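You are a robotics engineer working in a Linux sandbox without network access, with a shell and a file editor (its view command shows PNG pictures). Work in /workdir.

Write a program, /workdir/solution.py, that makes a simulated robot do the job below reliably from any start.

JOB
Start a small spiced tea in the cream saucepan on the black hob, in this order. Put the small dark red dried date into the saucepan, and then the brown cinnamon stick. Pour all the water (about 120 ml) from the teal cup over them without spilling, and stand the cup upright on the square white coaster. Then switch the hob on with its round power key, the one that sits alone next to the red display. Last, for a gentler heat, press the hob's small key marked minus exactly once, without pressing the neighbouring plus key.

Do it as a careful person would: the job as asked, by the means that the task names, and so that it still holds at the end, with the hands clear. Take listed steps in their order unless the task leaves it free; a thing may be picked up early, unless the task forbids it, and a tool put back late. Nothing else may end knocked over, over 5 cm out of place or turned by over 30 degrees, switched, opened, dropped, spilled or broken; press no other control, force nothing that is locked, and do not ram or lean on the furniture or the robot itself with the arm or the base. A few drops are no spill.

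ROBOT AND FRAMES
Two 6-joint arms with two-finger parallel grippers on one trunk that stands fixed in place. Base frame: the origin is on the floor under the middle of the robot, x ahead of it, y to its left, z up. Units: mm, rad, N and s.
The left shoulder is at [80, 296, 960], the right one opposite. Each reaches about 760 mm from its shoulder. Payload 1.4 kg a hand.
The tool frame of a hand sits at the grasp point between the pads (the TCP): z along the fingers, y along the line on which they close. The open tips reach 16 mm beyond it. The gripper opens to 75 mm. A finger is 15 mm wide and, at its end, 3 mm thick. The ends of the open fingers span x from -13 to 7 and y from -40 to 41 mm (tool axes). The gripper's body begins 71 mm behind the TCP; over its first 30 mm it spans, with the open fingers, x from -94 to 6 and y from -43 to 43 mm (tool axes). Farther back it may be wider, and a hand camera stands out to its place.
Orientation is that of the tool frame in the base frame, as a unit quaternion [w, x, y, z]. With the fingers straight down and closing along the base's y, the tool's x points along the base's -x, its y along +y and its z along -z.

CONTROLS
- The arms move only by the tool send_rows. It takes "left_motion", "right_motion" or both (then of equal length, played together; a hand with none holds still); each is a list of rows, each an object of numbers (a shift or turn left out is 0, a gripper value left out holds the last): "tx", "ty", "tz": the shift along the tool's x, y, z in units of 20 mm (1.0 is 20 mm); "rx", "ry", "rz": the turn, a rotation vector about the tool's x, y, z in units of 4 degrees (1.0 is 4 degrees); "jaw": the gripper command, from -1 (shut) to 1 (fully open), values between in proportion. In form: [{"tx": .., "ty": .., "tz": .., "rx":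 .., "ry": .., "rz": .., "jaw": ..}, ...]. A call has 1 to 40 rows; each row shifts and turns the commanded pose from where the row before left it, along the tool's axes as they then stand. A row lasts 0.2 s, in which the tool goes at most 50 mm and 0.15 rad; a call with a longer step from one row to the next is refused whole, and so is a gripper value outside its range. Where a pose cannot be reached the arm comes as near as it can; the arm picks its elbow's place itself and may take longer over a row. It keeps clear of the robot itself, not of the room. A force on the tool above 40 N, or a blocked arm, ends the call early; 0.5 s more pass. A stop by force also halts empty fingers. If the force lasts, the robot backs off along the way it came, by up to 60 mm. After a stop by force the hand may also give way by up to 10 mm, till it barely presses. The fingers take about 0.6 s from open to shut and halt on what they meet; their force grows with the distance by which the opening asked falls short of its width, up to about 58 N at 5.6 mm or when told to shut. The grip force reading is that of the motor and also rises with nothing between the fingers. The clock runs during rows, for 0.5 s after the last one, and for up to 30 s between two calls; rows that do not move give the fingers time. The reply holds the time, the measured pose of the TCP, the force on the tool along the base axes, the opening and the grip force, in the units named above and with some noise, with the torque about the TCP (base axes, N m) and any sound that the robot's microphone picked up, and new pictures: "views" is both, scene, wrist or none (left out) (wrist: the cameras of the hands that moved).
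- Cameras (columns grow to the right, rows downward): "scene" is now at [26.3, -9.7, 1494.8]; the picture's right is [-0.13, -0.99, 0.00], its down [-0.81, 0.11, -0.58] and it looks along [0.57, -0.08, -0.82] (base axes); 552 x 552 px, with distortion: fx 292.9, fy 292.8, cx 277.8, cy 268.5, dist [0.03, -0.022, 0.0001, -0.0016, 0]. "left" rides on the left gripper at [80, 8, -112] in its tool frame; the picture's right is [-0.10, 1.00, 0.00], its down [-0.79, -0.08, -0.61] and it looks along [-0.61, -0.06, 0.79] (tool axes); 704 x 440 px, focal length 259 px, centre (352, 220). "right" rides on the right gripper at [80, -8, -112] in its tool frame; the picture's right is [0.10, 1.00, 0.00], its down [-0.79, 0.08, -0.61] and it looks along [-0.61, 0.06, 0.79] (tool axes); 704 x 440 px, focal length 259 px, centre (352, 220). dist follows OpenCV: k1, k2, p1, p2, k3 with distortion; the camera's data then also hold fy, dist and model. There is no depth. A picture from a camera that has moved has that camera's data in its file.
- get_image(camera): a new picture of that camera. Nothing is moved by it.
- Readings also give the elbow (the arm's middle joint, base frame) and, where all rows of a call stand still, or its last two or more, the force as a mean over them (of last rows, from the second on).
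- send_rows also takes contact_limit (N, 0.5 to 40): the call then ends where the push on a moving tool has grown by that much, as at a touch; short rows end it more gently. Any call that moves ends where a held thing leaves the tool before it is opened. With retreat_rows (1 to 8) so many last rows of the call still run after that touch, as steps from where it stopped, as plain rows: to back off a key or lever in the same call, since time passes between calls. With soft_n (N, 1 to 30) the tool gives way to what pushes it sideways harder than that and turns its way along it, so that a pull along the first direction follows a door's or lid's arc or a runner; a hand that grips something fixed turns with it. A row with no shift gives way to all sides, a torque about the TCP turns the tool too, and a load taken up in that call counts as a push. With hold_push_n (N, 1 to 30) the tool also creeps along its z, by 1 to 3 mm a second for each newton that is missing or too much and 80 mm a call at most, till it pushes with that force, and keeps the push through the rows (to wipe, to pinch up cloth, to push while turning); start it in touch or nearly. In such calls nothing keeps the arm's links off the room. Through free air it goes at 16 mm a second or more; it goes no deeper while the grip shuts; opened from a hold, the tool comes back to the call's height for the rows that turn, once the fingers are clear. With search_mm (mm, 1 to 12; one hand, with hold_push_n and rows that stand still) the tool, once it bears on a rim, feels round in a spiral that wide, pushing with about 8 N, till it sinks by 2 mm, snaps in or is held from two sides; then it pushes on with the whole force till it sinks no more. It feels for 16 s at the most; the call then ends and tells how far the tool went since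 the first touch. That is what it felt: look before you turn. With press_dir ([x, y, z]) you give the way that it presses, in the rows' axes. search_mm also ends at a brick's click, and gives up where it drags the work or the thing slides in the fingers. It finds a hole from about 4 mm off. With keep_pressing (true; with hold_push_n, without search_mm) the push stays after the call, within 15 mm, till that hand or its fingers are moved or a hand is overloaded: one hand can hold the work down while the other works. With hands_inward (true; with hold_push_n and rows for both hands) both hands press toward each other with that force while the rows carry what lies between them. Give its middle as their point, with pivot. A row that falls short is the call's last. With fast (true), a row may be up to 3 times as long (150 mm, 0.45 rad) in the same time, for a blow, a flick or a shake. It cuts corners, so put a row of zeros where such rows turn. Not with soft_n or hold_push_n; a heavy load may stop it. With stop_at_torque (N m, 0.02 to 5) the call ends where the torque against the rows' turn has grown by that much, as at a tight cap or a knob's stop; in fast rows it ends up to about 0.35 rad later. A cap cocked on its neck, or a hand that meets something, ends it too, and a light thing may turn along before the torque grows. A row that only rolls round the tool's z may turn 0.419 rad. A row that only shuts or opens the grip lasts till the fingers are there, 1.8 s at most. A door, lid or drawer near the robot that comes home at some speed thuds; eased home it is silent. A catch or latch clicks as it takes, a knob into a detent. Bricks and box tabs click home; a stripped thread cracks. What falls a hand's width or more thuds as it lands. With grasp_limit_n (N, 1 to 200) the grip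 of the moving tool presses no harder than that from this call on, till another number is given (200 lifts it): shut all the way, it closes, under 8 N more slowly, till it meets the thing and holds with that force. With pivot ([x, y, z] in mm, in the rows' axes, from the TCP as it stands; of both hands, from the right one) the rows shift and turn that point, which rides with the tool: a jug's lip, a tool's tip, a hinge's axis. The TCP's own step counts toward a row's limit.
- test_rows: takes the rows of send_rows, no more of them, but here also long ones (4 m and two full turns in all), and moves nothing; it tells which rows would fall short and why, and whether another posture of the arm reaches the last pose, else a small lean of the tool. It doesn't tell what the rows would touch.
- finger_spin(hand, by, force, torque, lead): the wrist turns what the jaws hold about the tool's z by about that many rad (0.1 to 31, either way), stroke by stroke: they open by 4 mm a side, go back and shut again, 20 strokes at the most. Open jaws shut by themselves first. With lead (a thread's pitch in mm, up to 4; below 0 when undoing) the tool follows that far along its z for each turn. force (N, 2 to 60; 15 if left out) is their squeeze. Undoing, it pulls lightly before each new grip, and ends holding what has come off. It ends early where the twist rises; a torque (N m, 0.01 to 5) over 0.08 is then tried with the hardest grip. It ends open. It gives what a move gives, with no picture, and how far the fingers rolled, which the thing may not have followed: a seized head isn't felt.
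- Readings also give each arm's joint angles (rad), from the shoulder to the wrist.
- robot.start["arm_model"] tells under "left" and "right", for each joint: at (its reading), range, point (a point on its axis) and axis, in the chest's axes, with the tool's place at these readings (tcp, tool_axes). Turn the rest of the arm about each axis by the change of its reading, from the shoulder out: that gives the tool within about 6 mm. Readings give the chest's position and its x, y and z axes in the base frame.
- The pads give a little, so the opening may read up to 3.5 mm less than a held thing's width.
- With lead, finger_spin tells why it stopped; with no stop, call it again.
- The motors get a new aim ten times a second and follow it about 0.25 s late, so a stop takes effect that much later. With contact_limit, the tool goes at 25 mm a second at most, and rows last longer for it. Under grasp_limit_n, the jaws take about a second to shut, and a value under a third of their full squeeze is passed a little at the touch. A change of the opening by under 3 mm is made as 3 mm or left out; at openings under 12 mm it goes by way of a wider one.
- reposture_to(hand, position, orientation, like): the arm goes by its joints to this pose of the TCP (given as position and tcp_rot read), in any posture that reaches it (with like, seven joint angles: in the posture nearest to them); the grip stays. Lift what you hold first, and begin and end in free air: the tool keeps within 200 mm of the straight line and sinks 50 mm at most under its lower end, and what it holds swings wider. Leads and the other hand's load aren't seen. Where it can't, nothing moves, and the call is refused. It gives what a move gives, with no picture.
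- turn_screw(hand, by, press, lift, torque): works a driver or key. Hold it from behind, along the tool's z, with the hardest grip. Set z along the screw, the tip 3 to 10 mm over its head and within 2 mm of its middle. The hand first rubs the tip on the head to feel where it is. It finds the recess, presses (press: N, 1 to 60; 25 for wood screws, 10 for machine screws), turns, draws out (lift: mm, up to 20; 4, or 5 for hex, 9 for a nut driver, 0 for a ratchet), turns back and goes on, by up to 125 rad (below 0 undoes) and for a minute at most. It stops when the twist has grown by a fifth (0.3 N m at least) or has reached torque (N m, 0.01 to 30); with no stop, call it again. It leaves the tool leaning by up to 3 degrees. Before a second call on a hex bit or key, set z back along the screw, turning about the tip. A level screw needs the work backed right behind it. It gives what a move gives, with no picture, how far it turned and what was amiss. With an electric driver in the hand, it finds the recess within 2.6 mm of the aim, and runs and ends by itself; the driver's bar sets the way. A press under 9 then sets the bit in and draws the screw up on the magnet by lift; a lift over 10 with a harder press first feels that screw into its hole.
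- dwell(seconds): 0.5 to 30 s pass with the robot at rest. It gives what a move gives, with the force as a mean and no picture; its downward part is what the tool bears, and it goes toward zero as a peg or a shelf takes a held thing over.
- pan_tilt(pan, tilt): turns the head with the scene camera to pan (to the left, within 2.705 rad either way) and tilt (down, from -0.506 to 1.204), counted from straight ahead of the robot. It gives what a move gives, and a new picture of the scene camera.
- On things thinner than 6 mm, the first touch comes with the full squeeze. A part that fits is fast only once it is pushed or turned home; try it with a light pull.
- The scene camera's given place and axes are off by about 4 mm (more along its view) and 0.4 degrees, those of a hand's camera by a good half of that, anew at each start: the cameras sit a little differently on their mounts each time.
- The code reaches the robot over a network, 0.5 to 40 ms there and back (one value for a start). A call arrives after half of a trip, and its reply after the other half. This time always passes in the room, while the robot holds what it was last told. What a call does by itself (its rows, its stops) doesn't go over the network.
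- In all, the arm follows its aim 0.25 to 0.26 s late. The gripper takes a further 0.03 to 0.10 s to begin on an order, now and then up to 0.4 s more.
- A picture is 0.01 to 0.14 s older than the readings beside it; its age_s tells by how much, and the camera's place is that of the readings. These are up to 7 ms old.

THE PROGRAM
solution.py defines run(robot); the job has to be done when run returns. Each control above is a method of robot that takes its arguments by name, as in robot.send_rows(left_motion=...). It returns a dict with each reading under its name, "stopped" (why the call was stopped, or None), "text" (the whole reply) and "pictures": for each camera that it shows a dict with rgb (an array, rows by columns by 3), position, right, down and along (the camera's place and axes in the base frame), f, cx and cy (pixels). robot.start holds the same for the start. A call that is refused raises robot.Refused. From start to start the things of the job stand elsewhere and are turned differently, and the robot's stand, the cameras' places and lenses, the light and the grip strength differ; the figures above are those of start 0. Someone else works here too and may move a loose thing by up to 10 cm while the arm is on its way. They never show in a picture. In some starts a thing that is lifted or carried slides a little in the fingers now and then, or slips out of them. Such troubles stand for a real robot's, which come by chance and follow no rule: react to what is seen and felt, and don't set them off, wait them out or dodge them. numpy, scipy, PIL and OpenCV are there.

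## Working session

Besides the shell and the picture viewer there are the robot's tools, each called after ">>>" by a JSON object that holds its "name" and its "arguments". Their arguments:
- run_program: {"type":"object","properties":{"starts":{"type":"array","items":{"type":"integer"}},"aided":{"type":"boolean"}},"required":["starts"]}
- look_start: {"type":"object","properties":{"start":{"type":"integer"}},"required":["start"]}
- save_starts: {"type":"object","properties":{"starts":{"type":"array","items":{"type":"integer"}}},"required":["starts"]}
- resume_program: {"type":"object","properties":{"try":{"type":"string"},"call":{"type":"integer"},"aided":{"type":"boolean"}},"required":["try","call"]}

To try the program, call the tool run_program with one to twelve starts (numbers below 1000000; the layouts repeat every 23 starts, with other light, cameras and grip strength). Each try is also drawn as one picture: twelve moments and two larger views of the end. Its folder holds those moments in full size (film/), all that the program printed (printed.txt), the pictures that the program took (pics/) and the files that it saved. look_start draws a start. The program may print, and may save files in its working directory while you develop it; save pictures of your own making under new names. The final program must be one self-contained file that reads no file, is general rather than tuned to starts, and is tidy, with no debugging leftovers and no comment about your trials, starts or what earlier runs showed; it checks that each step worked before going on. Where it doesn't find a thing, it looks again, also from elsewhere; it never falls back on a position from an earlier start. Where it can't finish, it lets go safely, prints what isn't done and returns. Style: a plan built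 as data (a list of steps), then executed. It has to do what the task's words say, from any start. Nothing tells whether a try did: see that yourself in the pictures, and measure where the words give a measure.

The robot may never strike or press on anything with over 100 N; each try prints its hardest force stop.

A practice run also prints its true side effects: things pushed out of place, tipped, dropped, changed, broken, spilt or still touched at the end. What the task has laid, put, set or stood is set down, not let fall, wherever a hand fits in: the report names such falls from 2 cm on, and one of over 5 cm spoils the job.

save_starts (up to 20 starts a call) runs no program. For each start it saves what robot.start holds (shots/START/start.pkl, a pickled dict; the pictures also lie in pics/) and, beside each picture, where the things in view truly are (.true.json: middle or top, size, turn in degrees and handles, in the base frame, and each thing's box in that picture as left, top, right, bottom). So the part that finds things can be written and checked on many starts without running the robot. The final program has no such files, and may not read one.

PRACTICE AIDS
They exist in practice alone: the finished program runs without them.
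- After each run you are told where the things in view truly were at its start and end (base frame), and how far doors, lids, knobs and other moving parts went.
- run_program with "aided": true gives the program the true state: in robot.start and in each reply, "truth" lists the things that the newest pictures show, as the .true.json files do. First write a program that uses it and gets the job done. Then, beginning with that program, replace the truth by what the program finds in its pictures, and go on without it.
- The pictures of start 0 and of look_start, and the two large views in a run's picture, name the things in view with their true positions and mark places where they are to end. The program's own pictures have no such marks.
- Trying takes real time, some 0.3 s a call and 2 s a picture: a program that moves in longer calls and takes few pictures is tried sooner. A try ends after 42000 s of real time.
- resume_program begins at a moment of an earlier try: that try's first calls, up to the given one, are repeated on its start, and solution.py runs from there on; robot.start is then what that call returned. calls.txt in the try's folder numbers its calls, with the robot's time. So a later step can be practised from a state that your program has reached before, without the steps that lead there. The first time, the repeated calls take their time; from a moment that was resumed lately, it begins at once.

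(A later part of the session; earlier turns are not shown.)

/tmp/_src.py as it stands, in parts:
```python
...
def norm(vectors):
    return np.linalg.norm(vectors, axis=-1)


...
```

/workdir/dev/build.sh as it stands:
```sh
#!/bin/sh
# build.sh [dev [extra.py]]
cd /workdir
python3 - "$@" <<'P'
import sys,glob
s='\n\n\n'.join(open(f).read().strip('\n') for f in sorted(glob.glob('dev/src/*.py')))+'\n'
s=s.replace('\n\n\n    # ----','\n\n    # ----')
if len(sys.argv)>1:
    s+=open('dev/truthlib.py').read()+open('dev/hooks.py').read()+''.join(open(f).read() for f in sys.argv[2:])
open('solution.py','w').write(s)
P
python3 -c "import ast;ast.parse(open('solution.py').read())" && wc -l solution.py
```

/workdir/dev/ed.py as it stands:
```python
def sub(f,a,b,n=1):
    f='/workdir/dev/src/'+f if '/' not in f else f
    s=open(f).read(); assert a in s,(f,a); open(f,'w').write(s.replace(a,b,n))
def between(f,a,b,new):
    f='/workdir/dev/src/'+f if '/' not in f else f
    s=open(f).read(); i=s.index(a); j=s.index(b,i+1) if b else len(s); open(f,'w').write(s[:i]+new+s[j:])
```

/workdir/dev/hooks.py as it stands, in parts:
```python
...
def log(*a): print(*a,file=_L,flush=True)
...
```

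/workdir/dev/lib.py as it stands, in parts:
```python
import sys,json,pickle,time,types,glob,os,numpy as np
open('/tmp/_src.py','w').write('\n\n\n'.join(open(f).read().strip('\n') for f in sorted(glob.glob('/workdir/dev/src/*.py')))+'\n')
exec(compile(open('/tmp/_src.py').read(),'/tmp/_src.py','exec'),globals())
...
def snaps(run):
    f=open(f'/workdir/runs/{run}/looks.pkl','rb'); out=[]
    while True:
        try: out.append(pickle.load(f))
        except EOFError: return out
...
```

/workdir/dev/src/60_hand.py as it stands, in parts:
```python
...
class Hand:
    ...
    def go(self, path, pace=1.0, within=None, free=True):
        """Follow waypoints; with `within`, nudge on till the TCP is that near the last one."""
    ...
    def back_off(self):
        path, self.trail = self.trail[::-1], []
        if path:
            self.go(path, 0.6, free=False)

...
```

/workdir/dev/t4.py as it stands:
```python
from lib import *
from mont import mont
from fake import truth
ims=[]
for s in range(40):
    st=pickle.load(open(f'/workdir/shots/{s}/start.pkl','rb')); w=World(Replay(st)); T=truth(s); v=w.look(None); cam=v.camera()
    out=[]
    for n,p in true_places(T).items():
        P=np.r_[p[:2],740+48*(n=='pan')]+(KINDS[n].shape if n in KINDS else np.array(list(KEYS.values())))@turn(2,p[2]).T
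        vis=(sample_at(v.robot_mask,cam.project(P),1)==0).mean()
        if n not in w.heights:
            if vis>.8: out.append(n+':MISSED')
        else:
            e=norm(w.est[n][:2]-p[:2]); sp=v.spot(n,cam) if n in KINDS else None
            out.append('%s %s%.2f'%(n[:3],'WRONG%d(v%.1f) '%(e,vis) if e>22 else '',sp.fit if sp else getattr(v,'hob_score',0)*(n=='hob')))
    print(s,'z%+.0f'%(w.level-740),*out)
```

```bash
cd /workdir/dev; cat > /tmp/e.py <<'E'
import sys; sys.path.insert(0,'/workdir/dev')
from ed import *
sub('60_hand.py','''        path, self.trail = self.trail[::-1], []
        if path:
            self.go(path, 0.6, free=False)''','''        """Leave a tight place by the way the hand came, from as far as it got."""
        trail, self.trail = self.trail, []
        if trail:
            self.go(trail[norm(trail - self.q).argmin()::-1], 0.6, free=False)''')
E
python3 /tmp/e.py; sed -i 's/    for n,p in true_places(T).items():/    for n,p in [x for x in true_places(T).items() if x[0] in THINGS]:/' t4.py; python3 t4.py | grep -E "MISS|WRONG" | cut -c1-120; python3 - <<'E'
import sys; sys.path.insert(0,'/workdir/dev')
from lib import *
S=snaps('014_start1'); seen=set()
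for s in S:
    for t in s['reply'].get('truth',[]):
        if t['name'] in('tooth mug','saucepan'):
            k=(t['name'],tuple(t))
            if k not in seen: seen.add(k); print(t)
E
cd ..; dev/build.sh dev; grep -n "cup true" runs/014_start{1,10,17,22}/log.txt | grep "tilt 1[01][0-9]"; ls runs/014_start1; grep -c . runs/014_start1/calls.txt
```

```text
0 z-3 date:MISSED sti 0.76 cup:MISSED coa 0.96 pan 0.97 hob 0.00
3 z-1 dat 0.91 sti 0.77 cup:MISSED coa 0.95 pan 0.96 hob 0.00
6 z-2 dat 0.77 sti 0.82 coaster:MISSED pan:MISSED hob 0.00
9 z-11 dat 0.89 sti 0.77 cup:MISSED coa 0.86 pan 0.96 hob 0.00
17 z+12 date:MISSED stick:MISSED cup 0.89 coaster:MISSED
23 z-7 dat 0.86 sti 0.79 cup:MISSED coa 0.95 pan 0.97 hob 0.00
35 z+13 dat 0.94 stick:MISSED coa 0.94 pan 0.92 hob 0.00
{'name': 'saucepan', 'centre': [726.0, 3.0, 832.0], 'size': [341.0, 190.0, 88.0], 'yaw': -25.0, 'tilt': 0, 'foot_top_z': [788.0, 876.0], 'handles': [[825.0, -43.0, 861.0]]}
{'name': 'tooth mug', 'centre': [511.0, 209.0, 790.0], 'size': [70.0, 67.0, 100.0], 'yaw': 107.0, 'tilt': 0, 'foot_top_z': [740.0, 840.0]}
1813 solution.py
runs/014_start1/log.txt:125:      cup true [677.0, 26.0, 915.0] tilt 110 est [667.  27. 918.] tilt 110
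runs/014_start10/log.txt:134:      cup true [649.0, -52.0, 925.0] tilt 108 est [644. -57. 924.] tilt 108
runs/014_start17/log.txt:122:      cup true [455.0, -318.0, 934.0] tilt 108 est [ 447. -316.  939.] tilt 109
runs/014_start22/log.txt:130:      cup true [694.0, 84.0, 952.0] tilt 107 est [683.  79. 949.] tilt 108
calls.txt
film
film.png
log.txt
looks.pkl
pics
printed.txt
solution.py
start.pkl
v01.jpg
v02.jpg
v03.jpg
v04.jpg
v05.jpg
v06.jpg
v07.jpg
v08.jpg
v09.jpg
v10.jpg
v11.jpg
v12.jpg
v13.jpg
v14.jpg
v15.jpg
v16.jpg
v17.jpg
v18.jpg
v19.jpg
v20.jpg
v21.jpg
v22.jpg
v23.jpg
v24.jpg
v25.jpg
v26.jpg
v27.jpg
v28.jpg
v29.jpg
v30.jpg
v31.jpg
v32.jpg
v33.jpg
v34.jpg
v35.jpg
v36.jpg
v37.jpg
119
```

>>> {"name": "run_program", "arguments": {"starts": [2,6,4,16,5,7], "aided": true}}

```text
start 2: the program ran to its end; ended at 282 s after 153 calls; force stops 0; side effects: none; picture: runs/015_start2/film.png
truly, at the start (base frame, mm): dried jujube middle [496.0, 32.0, 749.0], turned -155.0 degrees; saucepan middle [761.0, -32.0, 832.0], turned -25.0 degrees; cinnamon quill middle [441.0, 7.0, 746.0], turned 15.0 degrees; tooth mug middle [590.0, 161.0, 790.0], turned -108.0 degrees; blank coaster middle [371.0, 67.0, 742.0], turned 115.0 degrees; hob power key middle [672.0, -233.0, 788.0], slid to -0.0 (shut 0.0, open 2.0); hob minus key middle [530.0, -92.0, 788.0], slid to -0.0 (shut 0.0, open 2.0); hob plus key middle [566.0, -127.0, 788.0], slid to -0.0 (shut 0.0, open 2.0); kettle switch middle [375.0, 258.0, 778.0], turned to 0.0 degrees (shut 0.0, open 14.0); electric kettle middle [413.0, 324.0, 848.0], turned -120.0 degrees; kettle lid middle [426.0, 345.0, 944.0], turned to -0.0 degrees (shut 0.0, open 82.0); kettle base middle [428.0,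 350.0, 751.0], turned -120.0 degrees; chopstick middle [421.0, 187.0, 607.0], turned 45.0 degrees; chopstick middle [435.0, 173.0, 607.0], turned 45.0 degrees; chopstick middle [449.0, 159.0, 607.0], turned 45.0 degrees; chopstick middle [463.0, 145.0, 607.0], turned 45.0 degrees
truly, at the end (base frame, mm): saucepan middle [762.0, -32.0, 832.0], turned -25.0 degrees; tooth mug middle [373.0, 70.0, 794.0], turned -100.0 degrees; blank coaster middle [371.0, 67.0, 742.0], turned 115.0 degrees; hob power key middle [672.0, -233.0, 788.0], slid to -0.0 (shut 0.0, open 2.0); hob minus key middle [530.0, -92.0, 788.0], slid to -0.0 (shut 0.0, open 2.0); hob plus key middle [566.0, -127.0, 788.0], slid to -0.0 (shut 0.0, open 2.0); kettle lid middle [426.0, 345.0, 944.0], turned to -0.0 degrees (shut 0.0, open 82.0); electric kettle middle [413.0, 324.0, 848.0], turned -120.0 degrees
truly, parts that move: hob power key slides from 0 (shut) to 2 (open) mm: -0 at the start, -0 to -0 on the way, -0 at the end; hob minus key slides from 0 (shut) to 2 (open) mm: -0 at the start, -0 to -0 on the way, -0 at the end; hob plus key slides from 0 (shut) to 2 (open) mm: -0 at the start, -0 to -0 on the way, -0 at the end; kettle switch turns from 0 (shut) to 14 (open) degrees: 0 at the start, 0 to 0 on the way, 0 at the end; kettle lid turns from 0 (shut) to 82 (open) degrees: -0 at the start, -0 to -0 on the way, -0 at the end; kitchen desk cutlery tray slides from 0 (shut) to 257 (open) mm: -0 at the start, -0 to -0 on the way, -0 at the end; air fryer temperature dial turns from 0 (shut) to 270 (open) degrees: 0 at the start, 0 to 0 on the way, 0 at the end; air fryer timer dial turns from 0 (shut) to 270 (open) degrees: 0 at the start, 0 to 0 on the way, 0 at the end
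Trying again to put the date into the saucepan: no free way was found.
Trying again to put the cinnamon stick into the saucepan: no free way was found.
Trying again to switch the hob on: the right arm is hindered.
The tea is started.
cpu 45 s, looks 47

start 6: the program ran to its end; ended at 273 s after 135 calls; force stops 0; side effects: none; picture: runs/015_start6/film.png
truly, at the start (base frame, mm): dried jujube middle [389.0, 18.0, 749.0], turned -157.0 degrees; saucepan middle [726.0, 3.0, 832.0], turned -25.0 degrees; cinnamon quill middle [453.0, 57.0, 746.0], turned 116.0 degrees; tooth mug middle [491.0, 209.0, 790.0], turned 177.0 degrees; blank coaster middle [314.0, 120.0, 742.0], turned -72.0 degrees; hob power key middle [636.0, -198.0, 788.0], slid to -0.0 (shut 0.0, open 2.0); hob minus key middle [495.0, -57.0, 788.0], slid to -0.0 (shut 0.0, open 2.0); hob plus key middle [530.0, -92.0, 788.0], slid to -0.0 (shut 0.0, open 2.0); kettle switch middle [339.0, 294.0, 778.0], turned to 0.0 degrees (shut 0.0, open 14.0); electric kettle middle [378.0, 360.0, 848.0], turned -120.0 degrees; kettle lid middle [390.0, 381.0, 944.0], turned to -0.0 degrees (shut 0.0, open 82.0); kettle base middle [392.0, 385.0, 751.0], turned -120.0 degrees; water jug middle [635.0, 298.0, 860.0], turned -45.0 degrees; chopstick middle [385.0, 223.0, 607.0], turned 45.0 degrees; chopstick middle [400.0, 209.0, 607.0], turned 45.0 degrees; chopstick middle [414.0, 194.0, 607.0], turned 45.0 degrees
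truly, at the end (base frame, mm): saucepan middle [726.0, 3.0, 832.0], turned -25.0 degrees; tooth mug middle [316.0, 121.0, 794.0], turned -169.0 degrees; blank coaster middle [314.0, 120.0, 742.0], turned -72.0 degrees; hob power key middle [636.0, -198.0, 788.0], slid to -0.0 (shut 0.0, open 2.0); hob minus key middle [495.0, -57.0, 788.0], slid to -0.0 (shut 0.0, open 2.0); hob plus key middle [530.0, -92.0, 788.0], slid to -0.0 (shut 0.0, open 2.0); kettle lid middle [390.0, 381.0, 944.0], turned to -0.0 degrees (shut 0.0, open 82.0); electric kettle middle [378.0, 360.0, 848.0], turned -120.0 degrees; kettle switch middle [339.0, 294.0, 778.0], turned to 0.0 degrees (shut 0.0, open 14.0)
truly, parts that move: hob power key slides from 0 (shut) to 2 (open) mm: -0 at the start, -0 to -0 on the way, -0 at the end; hob minus key slides from 0 (shut) to 2 (open) mm: -0 at the start, -0 to -0 on the way, -0 at the end; hob plus key slides from 0 (shut) to 2 (open) mm: -0 at the start, -0 to -0 on the way, -0 at the end; kettle switch turns from 0 (shut) to 14 (open) degrees: 0 at the start, 0 to 0 on the way, 0 at the end; kettle lid turns from 0 (shut) to 82 (open) degrees: -0 at the start, -0 to -0 on the way, -0 at the end; kitchen desk cutlery tray slides from 0 (shut) to 257 (open) mm: -0 at the start, -0 to -0 on the way, -0 at the end; air fryer temperature dial turns from 0 (shut) to 270 (open) degrees: 0 at the start, 0 to 0 on the way, 0 at the end; air fryer timer dial turns from 0 (shut) to 270 (open) degrees: 0 at the start, 0 to 0 on the way, 0 at the end
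Trying again to stand the cup on the coaster: the left arm was stopped: out of reach.
The tea is started.
cpu 42 s, looks 45

start 4: the program ran to its end; ended at 250 s after 120 calls; force stops 0; side effects: none; picture: runs/015_start4/film.png
truly, at the start (base frame, mm): dried jujube middle [429.0, 13.0, 749.0], turned 143.0 degrees; saucepan middle [761.0, -32.0, 832.0], turned -25.0 degrees; cinnamon quill middle [361.0, 28.0, 746.0], turned -180.0 degrees; tooth mug middle [537.0, 170.0, 790.0], turned -104.0 degrees; blank coaster middle [327.0, 167.0, 742.0], turned -7.0 degrees; hob power key middle [672.0, -233.0, 788.0], slid to -0.0 (shut 0.0, open 2.0); hob minus key middle [530.0, -92.0, 788.0], slid to -0.0 (shut 0.0, open 2.0); hob plus key middle [566.0, -127.0, 788.0], slid to -0.0 (shut 0.0, open 2.0); electric kettle middle [413.0, 324.0, 848.0], turned -120.0 degrees; kettle switch middle [375.0, 258.0, 778.0], turned to 0.0 degrees (shut 0.0, open 14.0); water jug middle [671.0, 263.0, 860.0], turned -45.0 degrees; kettle base middle [428.0, 350.0, 751.0], turned -120.0 degrees; chopstick middle [449.0, 159.0, 607.0], turned 45.0 degrees; chopstick middle [435.0, 173.0, 607.0], turned 45.0 degrees; chopstick middle [463.0, 145.0, 607.0], turned 45.0 degrees; chopstick middle [421.0, 187.0, 607.0], turned 45.0 degrees
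truly, at the end (base frame, mm): saucepan middle [761.0, -32.0, 832.0], turned -25.0 degrees; tooth mug middle [325.0, 168.0, 794.0], turned -86.0 degrees; blank coaster middle [327.0, 167.0, 742.0], turned -7.0 degrees; hob power key middle [672.0, -233.0, 788.0], slid to -0.0 (shut 0.0, open 2.0); hob minus key middle [530.0, -92.0, 788.0], slid to -0.0 (shut 0.0, open 2.0); hob plus key middle [566.0, -127.0, 788.0], slid to -0.0 (shut 0.0, open 2.0); kettle lid middle [426.0, 345.0, 944.0], turned to -0.0 degrees (shut 0.0, open 82.0); electric kettle middle [413.0, 324.0, 848.0], turned -120.0 degrees
truly, parts that move: hob power key slides from 0 (shut) to 2 (open) mm: -0 at the start, -0 to -0 on the way, -0 at the end; hob minus key slides from 0 (shut) to 2 (open) mm: -0 at the start, -0 to -0 on the way, -0 at the end; hob plus key slides from 0 (shut) to 2 (open) mm: -0 at the start, -0 to -0 on the way, -0 at the end; kettle switch turns from 0 (shut) to 14 (open) degrees: 0 at the start, 0 to 0 on the way, 0 at the end; kettle lid turns from 0 (shut) to 82 (open) degrees: -0 at the start, -0 to -0 on the way, -0 at the end; kitchen desk cutlery tray slides from 0 (shut) to 257 (open) mm: -0 at the start, -0 to -0 on the way, -0 at the end; air fryer temperature dial turns from 0 (shut) to 270 (open) degrees: 0 at the start, 0 to 0 on the way, 0 at the end; air fryer timer dial turns from 0 (shut) to 270 (open) degrees: 0 at the start, 0 to 0 on the way, 0 at the end
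Trying again to put the date into the saucepan: no free way was found.
Trying again to put the cinnamon stick into the saucepan: no free way was found.
The tea is started.
cpu 40 s, looks 41

start 16: the program ran to its end; ended at 259 s after 127 calls; force stops 0; side effects: none; picture: runs/015_start16/film.png
truly, at the start (base frame, mm): dried jujube middle [516.0, 52.0, 749.0], turned -108.0 degrees; saucepan middle [797.0, 3.0, 832.0], turned -25.0 degrees; cinnamon quill middle [462.0, 28.0, 746.0], turned -121.0 degrees; tooth mug middle [523.0, 146.0, 790.0], turned -125.0 degrees; blank coaster middle [389.0, 100.0, 742.0], turned 136.0 degrees; hob power key middle [707.0, -198.0, 788.0], slid to -0.0 (shut 0.0, open 2.0); hob minus key middle [566.0, -57.0, 788.0], slid to -0.0 (shut 0.0, open 2.0); hob plus key middle [601.0, -92.0, 788.0], slid to -0.0 (shut 0.0, open 2.0); kettle switch middle [410.0, 294.0, 778.0], turned to 0.0 degrees (shut 0.0, open 14.0); electric kettle middle [448.0, 360.0, 848.0], turned -120.0 degrees; kettle lid middle [461.0, 381.0, 944.0], turned to -0.0 degrees (shut 0.0, open 82.0); kettle base middle [463.0, 385.0, 751.0], turned -120.0 degrees; chopstick middle [442.0, 237.0, 607.0], turned 45.0 degrees; chopstick middle [456.0, 223.0, 607.0], turned 45.0 degrees; chopstick middle [470.0, 209.0, 607.0], turned 45.0 degrees; chopstick middle [484.0, 194.0, 607.0], turned 45.0 degrees
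truly, at the end (base frame, mm): saucepan middle [797.0, 5.0, 832.0], turned -27.0 degrees; tooth mug middle [389.0, 102.0, 794.0], turned -124.0 degrees; blank coaster middle [389.0, 100.0, 742.0], turned 136.0 degrees; hob power key middle [707.0, -198.0, 788.0], slid to -0.0 (shut 0.0, open 2.0); hob minus key middle [566.0, -57.0, 788.0], slid to -0.0 (shut 0.0, open 2.0); hob plus key middle [601.0, -92.0, 788.0], slid to -0.0 (shut 0.0, open 2.0); kettle lid middle [461.0, 381.0, 944.0], turned to -0.0 degrees (shut 0.0, open 82.0)
truly, parts that move: hob power key slides from 0 (shut) to 2 (open) mm: -0 at the start, -0 to -0 on the way, -0 at the end; hob minus key slides from 0 (shut) to 2 (open) mm: -0 at the start, -0 to -0 on the way, -0 at the end; hob plus key slides from 0 (shut) to 2 (open) mm: -0 at the start, -0 to -0 on the way, -0 at the end; kettle switch turns from 0 (shut) to 14 (open) degrees: 0 at the start, 0 to 0 on the way, 0 at the end; kettle lid turns from 0 (shut) to 82 (open) degrees: -0 at the start, -0 to -0 on the way, -0 at the end; kitchen desk cutlery tray slides from 0 (shut) to 257 (open) mm: -0 at the start, -0 to -0 on the way, -0 at the end; air fryer temperature dial turns from 0 (shut) to 270 (open) degrees: 0 at the start, 0 to 0 on the way, 0 at the end; air fryer timer dial turns from 0 (shut) to 270 (open) degrees: 0 at the start, 0 to 0 on the way, 0 at the end
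Trying again to pour the water over them: there is no room to pour.
Trying again to pour the water over them: there is no room to pour.
Trying again to pour the water over them: there is no room to pour.
Trying again to pour the water over them: there is no room to pour.
The tea is started.
cpu 45 s, looks 42

start 5: the program ran to its end; ended at 254 s after 120 calls; force stops 0; side effects: none; picture: runs/015_start5/film.png
truly, at the start (base frame, mm): dried jujube middle [543.0, 100.0, 749.0], turned 106.0 degrees; saucepan middle [761.0, 39.0, 832.0], turned -25.0 degrees; cinnamon quill middle [424.0, 8.0, 746.0], turned 52.0 degrees; tooth mug middle [514.0, 233.0, 790.0], turned 113.0 degrees; blank coaster middle [317.0, 187.0, 742.0], turned 63.0 degrees; hob power key middle [672.0, -163.0, 788.0], slid to -0.0 (shut 0.0, open 2.0); hob minus key middle [530.0, -21.0, 788.0], slid to -0.0 (shut 0.0, open 2.0); hob plus key middle [566.0, -57.0, 788.0], slid to -0.0 (shut 0.0, open 2.0); kettle switch middle [375.0, 329.0, 778.0], turned to 0.0 degrees (shut 0.0, open 14.0); electric kettle middle [413.0, 395.0, 848.0], turned -120.0 degrees; kettle lid middle [426.0, 416.0, 944.0], turned to -0.0 degrees (shut 0.0, open 82.0); kettle base middle [428.0, 421.0, 751.0], turned -120.0 degrees; chopstick middle [435.0, 244.0, 607.0], turned 45.0 degrees; chopstick middle [449.0, 230.0, 607.0], turned 45.0 degrees; chopstick middle [463.0, 216.0, 607.0], turned 45.0 degrees; chopstick middle [477.0, 202.0, 607.0], turned 45.0 degrees
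truly, at the end (base frame, mm): saucepan middle [761.0, 39.0, 832.0], turned -25.0 degrees; tooth mug middle [319.0, 186.0, 794.0], turned 137.0 degrees; blank coaster middle [317.0, 187.0, 742.0], turned 63.0 degrees; hob power key middle [672.0, -163.0, 788.0], slid to -0.0 (shut 0.0, open 2.0); hob minus key middle [530.0, -21.0, 788.0], slid to -0.0 (shut 0.0, open 2.0); hob plus key middle [566.0, -57.0, 788.0], slid to -0.0 (shut 0.0, open 2.0); kettle lid middle [426.0, 416.0, 944.0], turned to -0.0 degrees (shut 0.0, open 82.0); electric kettle middle [413.0, 395.0, 848.0], turned -120.0 degrees; kettle switch middle [375.0, 329.0, 778.0], turned to 0.0 degrees (shut 0.0, open 14.0)
truly, parts that move: hob power key slides from 0 (shut) to 2 (open) mm: -0 at the start, -0 to -0 on the way, -0 at the end; hob minus key slides from 0 (shut) to 2 (open) mm: -0 at the start, -0 to -0 on the way, -0 at the end; hob plus key slides from 0 (shut) to 2 (open) mm: -0 at the start, -0 to -0 on the way, -0 at the end; kettle switch turns from 0 (shut) to 14 (open) degrees: 0 at the start, 0 to 0 on the way, 0 at the end; kettle lid turns from 0 (shut) to 82 (open) degrees: -0 at the start, -0 to -0 on the way, -0 at the end; kitchen desk cutlery tray slides from 0 (shut) to 257 (open) mm: -0 at the start, -0 to -0 on the way, -0 at the end; air fryer timer dial turns from 0 (shut) to 270 (open) degrees: 0 at the start, 0 to 0 on the way, 0 at the end; air fryer temperature dial turns from 0 (shut) to 270 (open) degrees: 0 at the start, 0 to 0 on the way, 0 at the end
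Trying again to pour the water over them: no free way was found.
The tea is started.
cpu 43 s, looks 38

start 7: the program ran to its end; ended at 310 s after 141 calls; force stops 0; side effects: none; picture: runs/015_start7/film.png
truly, at the start (base frame, mm): dried jujube middle [442.0, 116.0, 749.0], turned 103.0 degrees; saucepan middle [726.0, 74.0, 832.0], turned -25.0 degrees; cinnamon quill middle [387.0, 71.0, 746.0], turned 48.0 degrees; tooth mug middle [523.0, 293.0, 790.0], turned 103.0 degrees; blank coaster middle [451.0, 204.0, 742.0], turned -38.0 degrees; hob power key middle [636.0, -127.0, 788.0], slid to -0.0 (shut 0.0, open 2.0); hob minus key middle [495.0, 14.0, 788.0], slid to -0.0 (shut 0.0, open 2.0); hob plus key middle [530.0, -21.0, 788.0], slid to -0.0 (shut 0.0, open 2.0); kettle switch middle [339.0, 364.0, 778.0], turned to 0.0 degrees (shut 0.0, open 14.0); electric kettle middle [378.0, 431.0, 848.0], turned -120.0 degrees; kettle lid middle [390.0, 451.0, 944.0], turned to -0.0 degrees (shut 0.0, open 82.0); kettle base middle [392.0, 456.0, 751.0], turned -120.0 degrees; water jug middle [635.0, 369.0, 860.0], turned -45.0 degrees; chopstick middle [442.0, 237.0, 607.0], turned 45.0 degrees; spoon middle [474.0, 207.0, 609.0], turned 45.0 degrees; kitchen desk cutlery tray middle [467.0, 191.0, 609.0], slid to -0.0 (shut 0.0, open 257.0)
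truly, at the end (base frame, mm): dried jujube middle [652.0, 105.0, 801.0], turned 75.0 degrees; saucepan middle [726.0, 74.0, 832.0], turned -25.0 degrees; cinnamon quill middle [662.0, 156.0, 798.0], turned 21.0 degrees; tooth mug middle [451.0, 203.0, 794.0], turned 109.0 degrees; blank coaster middle [451.0, 204.0, 742.0], turned -38.0 degrees; hob power key middle [636.0, -127.0, 788.0], slid to -0.0 (shut 0.0, open 2.0); hob minus key middle [495.0, 14.0, 788.0], slid to -0.0 (shut 0.0, open 2.0); hob plus key middle [530.0, -21.0, 788.0], slid to -0.0 (shut 0.0, open 2.0); kettle lid middle [390.0, 451.0, 944.0], turned to -0.0 degrees (shut 0.0, open 82.0); electric kettle middle [378.0, 431.0, 848.0], turned -120.0 degrees; kettle switch middle [339.0, 364.0, 778.0], turned to 0.0 degrees (shut 0.0, open 14.0); kettle base middle [392.0, 456.0, 751.0], turned -120.0 degrees
truly, parts that move: hob power key slides from 0 (shut) to 2 (open) mm: -0 at the start, -0 to -0 on the way, -0 at the end; hob minus key slides from 0 (shut) to 2 (open) mm: -0 at the start, -0 to -0 on the way, -0 at the end; hob plus key slides from 0 (shut) to 2 (open) mm: -0 at the start, -0 to -0 on the way, -0 at the end; kettle switch turns from 0 (shut) to 14 (open) degrees: 0 at the start, 0 to 0 on the way, 0 at the end; kettle lid turns from 0 (shut) to 82 (open) degrees: -0 at the start, -0 to -0 on the way, -0 at the end; kitchen desk cutlery tray slides from 0 (shut) to 257 (open) mm: -0 at the start, -0 to -0 on the way, -0 at the end; air fryer temperature dial turns from 0 (shut) to 270 (open) degrees: 0 at the start, 0 to 0 on the way, 0 at the end; air fryer timer dial turns from 0 (shut) to 270 (open) degrees: 0 at the start, 0 to 0 on the way, 0 at the end
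Trying again to pour the water over them: the cup was not seen to be tipped right over.
Trying again to pour the water over them: no free way was found.
Trying again to pour the water over them: no free way was found.
The tea is started.
cpu 55 s, looks 42
```

```bash
cd /workdir; cat > dev/tr.sh <<'E'
#!/bin/sh
# tr.sh run [before] [max]: log lines before each retry
grep -B${2:-5} -m${3:-9} "take_stock" /workdir/runs/$1/log.txt | sed -E -e 's/<carry_out//; s/<run//; s/<put_in_pan//; s/look<sees<//; s/go<creep</creep</; s/go<travel</travel</; s/ +/ /g; s/(LOOK[0-9]+ . [a-z_<]+) .*(pan\??) [^ ]+ (hob\??) [^ ]+/\1 \2 \3/' | cut -c1-140
E
chmod +x dev/tr.sh; echo == 2; dev/tr.sh 015_start2 6; echo == 6; dev/tr.sh 015_start6 9;  echo == 5; dev/tr.sh 015_start5 4; echo == 7; dev/tr.sh 015_start7 8; echo == 16; grep "plan_pour\|best<plan<" runs/015_start16/log.txt
```

```text
== 2
 59.1 l grip<release 2 {'grasp_limit_n': 200} [693 -2 818] w35.2 g0 F [11 -5 0] 
 60.9 l go<back_off<release 6 [699 -3 907] w35.2 g0 F [-2 1 -1] 
 at [696 -4 896] off [-0.2 1.2 4.3] 0.2deg gap 36/129 q [0.45 1.21 0.57 0.35 1.63 0.06]
 search look_at<look_again cost 12.5 [-2.43 -1.48 0.56 -1.34 1.17 1.19] 0.3s
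 search route<travel<look_at cost 96.4 [1.09 1.05 0.66 0.65 0.47 1.47] 1.6s
 search route<travel<look_at cost 65.6 2.1s
LOOK10 s take_stock pan hob 
--
 105.0 l grip<release 2 {'grasp_limit_n': 200} [680 6 834] w25.9 g0 F [-10 4 1] 
 106.7 l go<back_off<release 6 [687 -2 923] w25.9 g0 F [-6 2 -4] 
 at [687 0 909] off [1.1 1.7 2.6] 0.2deg gap 56/151 q [ 0.44 1.2 0.5 0.48 1.5 -0.04]
 search look_at<look_again cost 12.4 [-2.42 -1.48 0.56 -1.35 1.13 1.29] 0.3s
 search route<travel<look_at cost 93.2 [0.48 0.94 0.9 0.56 0.66 0.5 ] 1.7s
 search route<travel<look_at cost 74.2 1.9s
LOOK18 s take_stock pan hob 
--
 214.5 r go<press 2 [ 662 -232 871] w0.0 g40 F [-3 -1 0] 
 at [ 662 -235 884] off [-1.7 -0.8 2.9] 0.5deg gap 82/132 q [ 0.11 1.15 0.54 0.76 1.58 -0. ]
LOOK35 r look<press pan hob shift [-10.7 1.1 -9.2] 
 216.8 r go<press 4 [ 638 -236 794] w0.0 g40 F [-14 -1 0] 
 217.8 r go<press 2 [ 636 -238 791] w0.0 g40 F [6 1 1] 
 218.7 r go<press 2 [ 637 -238 790] w0.0 g40 F [-10 -1 1] 
LOOK36 s take_stock pan hob 
== 6
LOOK33 l close_in pan? hob? shift [ 0. 0. -0.] cup slip [ 1 0 -2 0 0 0]
 cup true [316.0, 122.0, 851.0] tilt 1 est [314. 120. 849.] tilt 0
LOOK34 s sees<close_in<stand_cup pan hob cup slip [ 1 0 -2 0 0 0]
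 200.2 l creep<stand_cup 5 [308 108 810] w62.7 g56 F [0 1 2] 
 at [315 118 809] off [ 0.5 -0.2 2.2] 0.3deg gap 44/20 q [ 1.05 0.76 1.82 0.98 2.15 -0.9 ]
 201.5 l creep<stand_cup 4 [307 108 795] w62.7 g56 F [-1 2 5] 
 at [314 117 794] off [-0.2 -0.4 5.2] 0.4deg gap 42/5 q [ 1.06 0.81 1.82 0.95 2.16 -0.89]
 202.5 l grip<release<stand_cup 2 {'grasp_limit_n': 200} [308 107 791] w74.7 g0 F [0 1 2] 
 204.6 l go<withdraw<release 9 [278 56 856] w74.7 g0 F [ 0 4 -2] out of reach
LOOK35 s take_stock pan hob 
== 5
 search best<plan_pour<close_in cost 42.6 2.3s
 search route<travel<close_in cost 51.4 [0.92 0.65 1.24 1.38 0.92 1.65] 2.1s
 search route<travel<close_in cost 59.9 2.4s
 cup true [515.0, 232.0, 839.0] tilt 0 est [517. 232. 838.] tilt 0
LOOK21 s take_stock pan hob cup slip [ 1 1 -1 0 0 0]
== 7
LOOK21 l close_in pan hob? shift [ 0.2 -0.1 0.2] cup slip [0 1 0 0 0 0]
 153.5 l creep<pour 39 [668 101 901] w60.7 g53 F [ 4 -3 0] 
 at [673 108 888] off [ 0.7 -0.4 -2. ] 0.8deg gap 18/91 q [0.53 1.25 0.58 0.75 2.78 1.56]
 cup true [676.0, 114.0, 887.0] tilt 108 est [675. 112. 888.] tilt 109
LOOK22 l look<pour pan? hob? shift [ 0.2 -0.1 0.2] cup slip [0 1 0 0 0 0]
 162.9 l go<back_off<pour 25 [650 121 920] w60.7 g53 F [ 6 -1 1] 
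 at [649 121 908] off [ 0.4 -1.4 2. ] 0.2deg gap 27/109 q [0.17 1.09 0.59 1.09 1.33 1.85]
 cup true [648.0, 126.0, 904.0] tilt 28 est [649. 123. 902.] tilt 28
LOOK23 s take_stock pan hob cup slip [0 1 0 0 1 0]
 search best<plan_pour<close_in cost 38.3 2.4s
 search route<travel<close_in cost 69.8 [0.95 0.7 1.23 1.47 1.26 0.4 ] 2.0s
 search route<travel<close_in cost 42.0 2.3s
 cup true [648.0, 126.0, 904.0] tilt 28 est [649. 124. 902.] tilt 29
LOOK24 s take_stock pan hob cup slip [0 1 1 0 0 0]
 search best<plan_pour<close_in cost 40.8 2.3s
 search route<travel<close_in cost 75.8 [1.07 0.73 1.19 1.43 1.25 0.06] 2.0s
 search route<travel<close_in cost 62.7 2.2s
 cup true [648.0, 127.0, 904.0] tilt 28 est [649. 123. 901.] tilt 28
LOOK25 s take_stock pan hob cup slip [0 1 1 0 0 0]
== 16
    search best<plan<close_in cost 0.0 [ 0.84  0.48  0.84 55.  ] 0.6s
    search best<plan_pour<close_in cost 105.9  2.4s
    search best<plan_pour<close_in cost 169.5  2.3s
    search best<plan_pour<close_in cost 98.1  2.1s
    search best<plan_pour<close_in cost 99.0  2.1s
    search best<plan_pour<close_in cost 75.3  2.1s
```

```bash
cd /workdir; ls; ls dev dev/src runs | head -120; wc -l dev/src/*.py
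```

```text
dev
pics
runs
shots
solution.py
start0
view
dev:
base.py
build.sh
camerr.py
col.py
db.pkl
e1.py
e2.py
e3.py
ed.py
errm.py
fake.py
feas.py
fit1.py
fk1.py
fr2.py
fr3.py
fric.py
hooks.py
lg.sh
lib.py
mont.py
pf1.py
pf2.py
pf3.py
pnp0.py
poses.pkl
src
t1.py
t10.py
t11.py
t12.py
t13.py
t14.py
t15.py
t15v.py
t2.py
t3.py
t4.py
t5.py
t6.py
t7.py
t8.py
t9.py
tab.py
tr.sh
truthlib.py
v2.py
v3.py
v4.py
v5.py
vis0.py
x_cup.py
x_e1.py
x_fric.py

dev/src:
10_head.py
20_arm.py
30_see.py
40_space.py
50_world.py
60_hand.py
70_job.py
80_cup.py
90_run.py

runs:
003_start3
004_start10
005_start1
005_start22
005_start3
006_start0
007_start0
008_start10
009_start1
009_start10
009_start3
010_start10
011_start10
012_start0
013_start0
013_start10
013_start3
014_start1
014_start10
014_start17
014_start2
014_start22
014_start6
015_start16
015_start2
015_start4
015_start5
015_start6
015_start7
  149 dev/src/10_head.py
  150 dev/src/20_arm.py
  267 dev/src/30_see.py
  145 dev/src/40_space.py
  409 dev/src/50_world.py
  168 dev/src/60_hand.py
  228 dev/src/70_job.py
  172 dev/src/80_cup.py
   43 dev/src/90_run.py
 1731 total
```

```bash
cd /workdir; cat dev/src/10_head.py dev/src/20_arm.py
```

```text
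"""Start a spiced tea: date and cinnamon into the pan, water over them, cup on its coaster, hob on, minus once.

The arms' readings are some degrees off, so every picture refines one estimate that holds both the places of
the things and the errors of the joints and cameras. Poses and routes are searched against that estimate.
Units are mm, rad and N, in the base frame unless a name says otherwise.
"""
from contextlib import suppress
from copy import copy
from dataclasses import dataclass

import cv2
import numpy as np
from scipy.linalg import block_diag
from scipy.ndimage import gaussian_filter, gaussian_filter1d, map_coordinates
from scipy.spatial.transform import Rotation

DEG = np.pi / 180
X, Y, Z = np.eye(3)
RANDOM = np.random.default_rng(0)


class Failed(Exception):
    """A step cannot be done."""


    """Something went amiss that another attempt may put right."""


# ---------------------------------------------------------------- geometry

def turn(axis, angle):
    """Rotation matrices about the coordinate axis number `axis`."""
    angle = np.asarray(angle, float)
    i, j = (axis + 1) % 3, (axis + 2) % 3
    out = np.zeros(angle.shape + (3, 3))
    out[..., axis, axis] = 1
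    out[..., i, i] = out[..., j, j] = np.cos(angle)
    out[..., j, i] = np.sin(angle)
    out[..., i, j] = -out[..., j, i]
    return out


def rotation(vector):
    return cv2.Rodrigues(np.array(vector, float))[0]


def rotation_vector(matrix):
    return Rotation.from_matrix(matrix).as_rotvec()


def norm(vectors):
    return np.linalg.norm(vectors, axis=-1)


def excess(value, limit=0.0):
    return np.maximum(value - limit, 0)


def circle(radius, z, count=40):
    angle = np.arange(count) * 2 * np.pi / count
    return np.c_[radius * np.cos(angle), radius * np.sin(angle), np.full(count, float(z))]


def lathe(*profile, count=40):
    """Points on a body of revolution, from (radius, height) pairs."""
    return np.concatenate([circle(radius, z, count) for radius, z in profile])


def corners(xs, ys, zs):
    return np.array([[x, y, z] for x in xs for y in ys for z in zs], float)


def line(start, end, spacing):
    start, end = np.array(start, float), np.array(end, float)
    return np.linspace(start, end, int(np.ceil(norm(end - start) / spacing)) + 1)


def pointing(heading, lean, side=0.0, roll=0.0):
    """A tool orientation: fingers down and camera behind, then leant towards `heading`, aside, and rolled."""
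    return turn(2, heading) @ turn(1, np.pi - lean) @ turn(0, side) @ turn(2, roll)


# ---------------------------------------------------------------- the things and the hand

HOB_HALF, HOB_HEIGHT = np.array([145.0, 175.0]), 48.0
KEYS = {key: np.array([x, -140.0, 50.0]) for key, x in (("minus", -100), ("plus", -50), ("power", 100))}
KEY_RADIUS = 10.5
DISPLAY = np.array([25.0, -140.0, 49.0])
PAN_RADIUS, PAN_HEIGHT, PAN_FLOOR = 95.0, 76.5, 4.0
CUP_FOOT, CUP_RIM, CUP_HEIGHT = 27.0, 35.0, 100.0
COASTER_HALF, COASTER_HEIGHT = 45.0, 4.0


@dataclass(frozen=True)
class Kind:
    """What a thing looks like. Shapes stand on z = 0 and are long along x."""
    shape: np.ndarray       # points whose convex hull is its outline
    colour: object          # score of white-balanced r, g, b: high on the thing
    level: float            # that score's threshold
    sure: float = 0.75      # the overlap of patch and outline at which it counts as found
    rough: float = 0.8      # how far the real outline may be from the shape
    fringe: float = 0.0     # the pixels by which its colour ends short of its outline
    period: float = 0.0     # the turn after which it looks the same again; 0 if it is round


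KINDS = {
    "pan": Kind(lathe((92.8, 10.4), (PAN_RADIUS, PAN_HEIGHT), count=60),
                lambda r, g, b: np.minimum(r, g) - b - excess(r - g, 0.08), 0.11),
    "cup": Kind(lathe((CUP_FOOT, 0), (CUP_RIM, CUP_HEIGHT)),
                lambda r, g, b: np.minimum(g, b) - r - excess(r, 0.55), 0.17, sure=0.7, fringe=-0.5),
    "coaster": Kind(corners((-COASTER_HALF, COASTER_HALF), (-COASTER_HALF, COASTER_HALF), (COASTER_HEIGHT,)),
                    lambda r, g, b: np.minimum(b - r + 0.25 * (b - 1.3), b - 1), 0.13, period=np.pi / 2),
    "date": Kind(lathe(*[(np.cos(a), 1 + np.sin(a)) for a in np.linspace(-1.4, 1.4, 9)], count=20) * (14.5, 10.5, 9),
                 lambda r, g, b: (r - g - 2 * excess(g - b) - excess(r, 1.0)) / (0.3 + g), 0.2,
                 sure=0.5, rough=0.5, fringe=0.9, period=np.pi),
    "stick": Kind(lathe((6, -35), (6, 35), count=12)[:, ::-1] + 6 * Z,
                  lambda r, g, b: np.minimum(r - g, 2.2 * (g - b)), 0.13, sure=0.5, rough=0.6, period=np.pi),
}
THINGS = ("hob", *KINDS)
WIDTHS = {"date": 21.0, "stick": 12.0, "cup": 62.0}     # where they are taken
WEIGHTS = {"date": 0.05, "stick": 0.05, "cup": 0.9, "water": 1.1}
GLOW = Kind(np.zeros((0, 3)), lambda r, g, b: np.minimum(r - g, r - 0.3), 0.25)

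# The kitchen round the hob, in the hob's frame: the arms keep out of these.
BLOCKS = {      # x, y, half length, half width, height
    "wall": (0, 600, 900, 265, 2000),
    "bottles": (100, 320, 170, 60, 280),
    "side counter": (575, -300, 400, 700, 65),
    "pan's handle": (150, 110, 95, 60, 140),
    "jug's handle": (-196, 210, 42, 20, 215),
}
POSTS = {       # x, y, radius at the foot, radius at the top, height
    "jug": (-281, 210, 54, 70, 245),
    "kettle": (-485, 100, 92, 62, 238),
    "kettle's handle": (-462, 12, 30, 30, 203),
}
PLATFORM = (160.0, 425.0, 895.0)   # the robot's own: half length, half width, height
OPEN = 75.0
TIP = np.array([-5.0, 0.0, 16.0])
FINGER = np.array([[3, 0, 16], [3, 3, 16], [-13, 0, 16], [-13, 3, 16], [8, 0, -66], [8, 23, -56], [8, 23, -66],
                   [-95, 0, -54], [-95, 23, -56], [-95, 23, -66]], float)
RAILS = corners((-94, 6), (-43, 43), (-66, -88))


def fingers(opening):
    return [(FINGER + Y * opening / 2) * (1, side, 1) for side in (-1, 1)]


# ---------------------------------------------------------------- arms

class Kinematics:
    """Closed-form kinematics of one arm, with the lengths taken from the robot's own arm model."""
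    SQUARE = np.array([0, 0, np.pi / 2, 0, np.pi / 2, 0])
    TOOL = turn(1, np.pi / 2)
    LEAST_ELBOW = 0.44

    def __init__(self, model, chest):
        self.live = [i for i, (low, high) in enumerate(model["range"]) if high > low]
        at, limits, axes = (np.array(model[key], float)[self.live] for key in ("at", "range", "axis"))
        points = np.vstack([np.array(model["point"])[self.live], model["tcp"]]) + chest
        for i in range(6):
            step = rotation(axes[i] / norm(axes[i]) * (self.SQUARE[i] - at[i]))
            points[i + 1:] = (points[i + 1:] - points[i]) @ step.T + points[i]
            axes[i + 1:] = axes[i + 1:] @ step.T
        self.sign = np.sign(axes.sum(axis=1))
        self.low, self.high = limits.T + [[0.03], [-0.03]]
        self.low[2] = self.LEAST_ELBOW
        self.base, self.tilt = points[0], np.eye(3)
        flat = (points - self.base) * (1, 0, 1)
        centre = np.array([flat[4, 0], 0, flat[5, 2]])
        self.shoulder, self.upper, self.fore = flat[1], flat[2] - flat[1], flat[3] - flat[2]
        self.link, self.hand = centre[0] - flat[3, 0], flat[6] - centre

    def altered(self, shift, tilt, stretch):
        """The same arm with its base shifted and tilted, and upper arm, forearm and hand longer."""
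        other = copy(self)
        other.base, other.tilt = self.base + shift, rotation([*tilt, 0])
        other.upper, other.fore, other.hand = (part * (1 + more / norm(part))
                                               for part, more in zip((self.upper, self.fore, self.hand), stretch))
        return other

    def chain(self, q):
        """The points (shoulder, elbow, wrist, wrist centre, TCP) and the frames of wrist link and tool."""
        a = (np.asarray(q) - self.SQUARE) * self.sign
        frame = self.tilt @ turn(2, a[..., 0])
        points = [self.base + frame @ self.shoulder]
        for i, length in ((1, self.upper), (2, self.fore), (3, self.link * X)):
            frame = frame @ turn(1, a[..., i])
            points.append(points[-1] + frame @ length)
        hand = frame @ turn(2, a[..., 4]) @ turn(0, a[..., 5])
        return points + [points[-1] + hand @ self.hand], frame, hand @ self.TOOL

    def pose(self, q):
        points, _, tool = self.chain(q)
        return points[-1], tool

    def joints(self, position, tool):
        """Joint angles for tool poses, and by how much each pose is out of reach."""
        hand = self.tilt.T @ tool @ self.TOOL.T
        centre = (position - self.base) @ self.tilt - hand @ self.hand
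        swing = np.arctan2(centre[..., 1], centre[..., 0])
        m = turn(2, -swing) @ hand
        pitch = np.arctan2(-m[..., 2, 0], m[..., 0, 0])
        out = norm(centre[..., :2]) - self.link * np.cos(pitch) - self.shoulder[0]
        up = centre[..., 2] + self.link * np.sin(pitch) - self.shoulder[2]
        upper, fore, span = norm(self.upper), norm(self.fore), np.hypot(out, up)
        bend = np.arccos(np.clip((span ** 2 - upper ** 2 - fore ** 2) / (2 * upper * fore), -1, 1))
        shoulder = np.arctan2(out, up) - np.arctan2(fore * np.sin(bend), upper + fore * np.cos(bend))
        elbow = bend - np.arctan2(self.fore[0], self.fore[2])
        a = np.stack([swing, shoulder, elbow, pitch - shoulder - elbow, np.arcsin(np.clip(m[..., 1, 0], -1, 1)),
                      np.arctan2(-m[..., 1, 2], m[..., 1, 1])], axis=-1)
        return a * self.sign + self.SQUARE, excess(span, upper + fore)

    def slopes(self, q):
        """How the TCP shifts (mm per rad) and turns (100 for one to one) with each joint."""
        position, tool = self.pose(q + 1e-4 * np.eye(7, 6, -1))
        return np.c_[position[1:] - position[0], 100 * rotation_vector(tool[1:] @ tool[0].T)].T / 1e-4


STILL = {"tx": 0.0}


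class Arm:
    """Drives one arm along paths of motor angles and makes up for the friction and sag of its soft joints."""
    FRICTION = np.array([0.2, 0.0, 0.3, 0.36, 0.35, 0.28]) * DEG
    LEVER_FRICTION = np.array([0, 1.45e-3, 0, 0, 0, 0]) * DEG               # per mm of reach
    SOFTNESS = np.array([0.8, 0.75, 0.7, 3.8, 3.5, 3.5]) * 1e-3 * DEG       # per N mm
    BACKLASH = 0.25 * DEG
    ROW_SHIFT, ROW_TURN, MOST_ROWS = 36.0, 0.125, 39

    def __init__(self, robot, name):
        self.robot, self.name = robot, name
        self.kin = Kinematics(robot.start["arm_model"][name], np.array(robot.start["chest position"]))
        self.q = np.array(robot.start[name + "_joint angles"])[self.kin.live]
        self.goal = self.aim = self.q   # where the joints were last meant to go, and the command for that
        self.seen_at = self.q           # the angles at the last picture
        self.way = np.zeros(6)          # to which side each joint last moved, -1 to 1
        self.pull = np.zeros(6)         # to which side each joint was last driven, -1 to 1
        self.trim = np.zeros(3)         # by how much the TCP has lately ended short of its goals
        self.weight = 0.0               # what the hand is to bear; below zero it presses down
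        self.held = None
        self.take(robot.start)
        (position, tool), lens = self.kin.pose(self.q), Picture(robot.start["pictures"][name]).stated
        self.lens = Camera(tool.T @ (lens.position - position), tool.T @ lens.axes, lens.focal, lens.centre)

    def take(self, reply):
        q = np.array(reply[self.name + "_joint angles"])[self.kin.live]
        self.way = np.clip(self.way + (q - self.q) / self.BACKLASH, -1, 1)
        self.q, self.opening, self.reply = q, reply[self.name + "_gripper_width"], reply

    def send(self, rows, **options):
        """Play rows. Returns why the arm stopped early, if it did; its command is then where it stands."""
        self.take(self.robot.send_rows(**{self.name + "_motion": rows}, **options))
        stopped = self.reply["stopped"] or ("out of reach" in self.reply["text"] and "out of reach")
        if stopped:
            self.goal, self.aim, self.pull = self.q, self.q, np.zeros(6)
        return stopped

    def rows(self, path, pace):
        """The rows that take the joints on through the waypoints."""
        aims = [self.aim]
        for goal in path:
            slopes = self.kin.slopes(goal)
            goal = goal + np.linalg.solve(slopes.T @ slopes + 100 * np.eye(6), slopes[:3].T @ self.trim)
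            position, tool = self.kin.pose(np.linspace(self.goal, goal, 9))
            turns = rotation_vector(tool[:-1].transpose(0, 2, 1) @ tool[1:])
            count = 8 * max(norm(np.diff(position, axis=0)).max() / self.ROW_SHIFT, norm(turns).max() / self.ROW_TURN)
            for step in np.linspace(self.goal, goal, int(count / pace) + 2)[1:]:
                self.pull = np.clip(self.pull + (step - self.goal) / (0.15 * DEG), -1, 1)
                levers = self.kin.slopes(step)[2]
                lead = (self.FRICTION + self.LEVER_FRICTION * abs(levers)) * self.pull
                self.goal = step
                self.aim = np.clip(step + lead + self.weight * self.SOFTNESS * levers,
                                   self.kin.low - 0.02, self.kin.high + 0.02)
                aims.append(self.aim)
        position, tool = self.kin.pose(np.array(aims))
        back = tool[:-1].transpose(0, 2, 1)
        shifts = (back @ np.diff(position, axis=0)[..., None])[..., 0] / 20
        rows = []
        for row in np.c_[shifts, rotation_vector(back @ tool[1:]) / (4 * DEG)]:
            parts = int(max(norm(row[:3]) / 2.45, norm(row[3:]) / 2.1)) + 1
            rows += [dict(zip(("tx", "ty", "tz", "rx", "ry", "rz"), (row / parts).tolist()))] * parts
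        return rows

    def follow(self, path, pace, free):
        """Go through waypoints of motor angles, the last one in `free` air or not. Returns why the arm stopped."""
        rows = self.rows(path, pace)
        for first in range(0, len(rows), self.MOST_ROWS):
            if stopped := self.send(rows[first:first + self.MOST_ROWS] + [STILL]):
                return stopped
        miss = self.kin.pose(path[-1])[0] - self.kin.pose(self.q)[0]
        if free and norm(miss) < 16:
            self.trim = np.clip(self.trim + 0.6 * miss, -8, 8)
        return None

    def grip(self, opening, force=200):
        """Set the jaws and give them time to get there."""
        return self.send([{"jaw": 2 * float(np.clip(opening, 0, OPEN)) / OPEN - 1}] * 2, grasp_limit_n=force)
```

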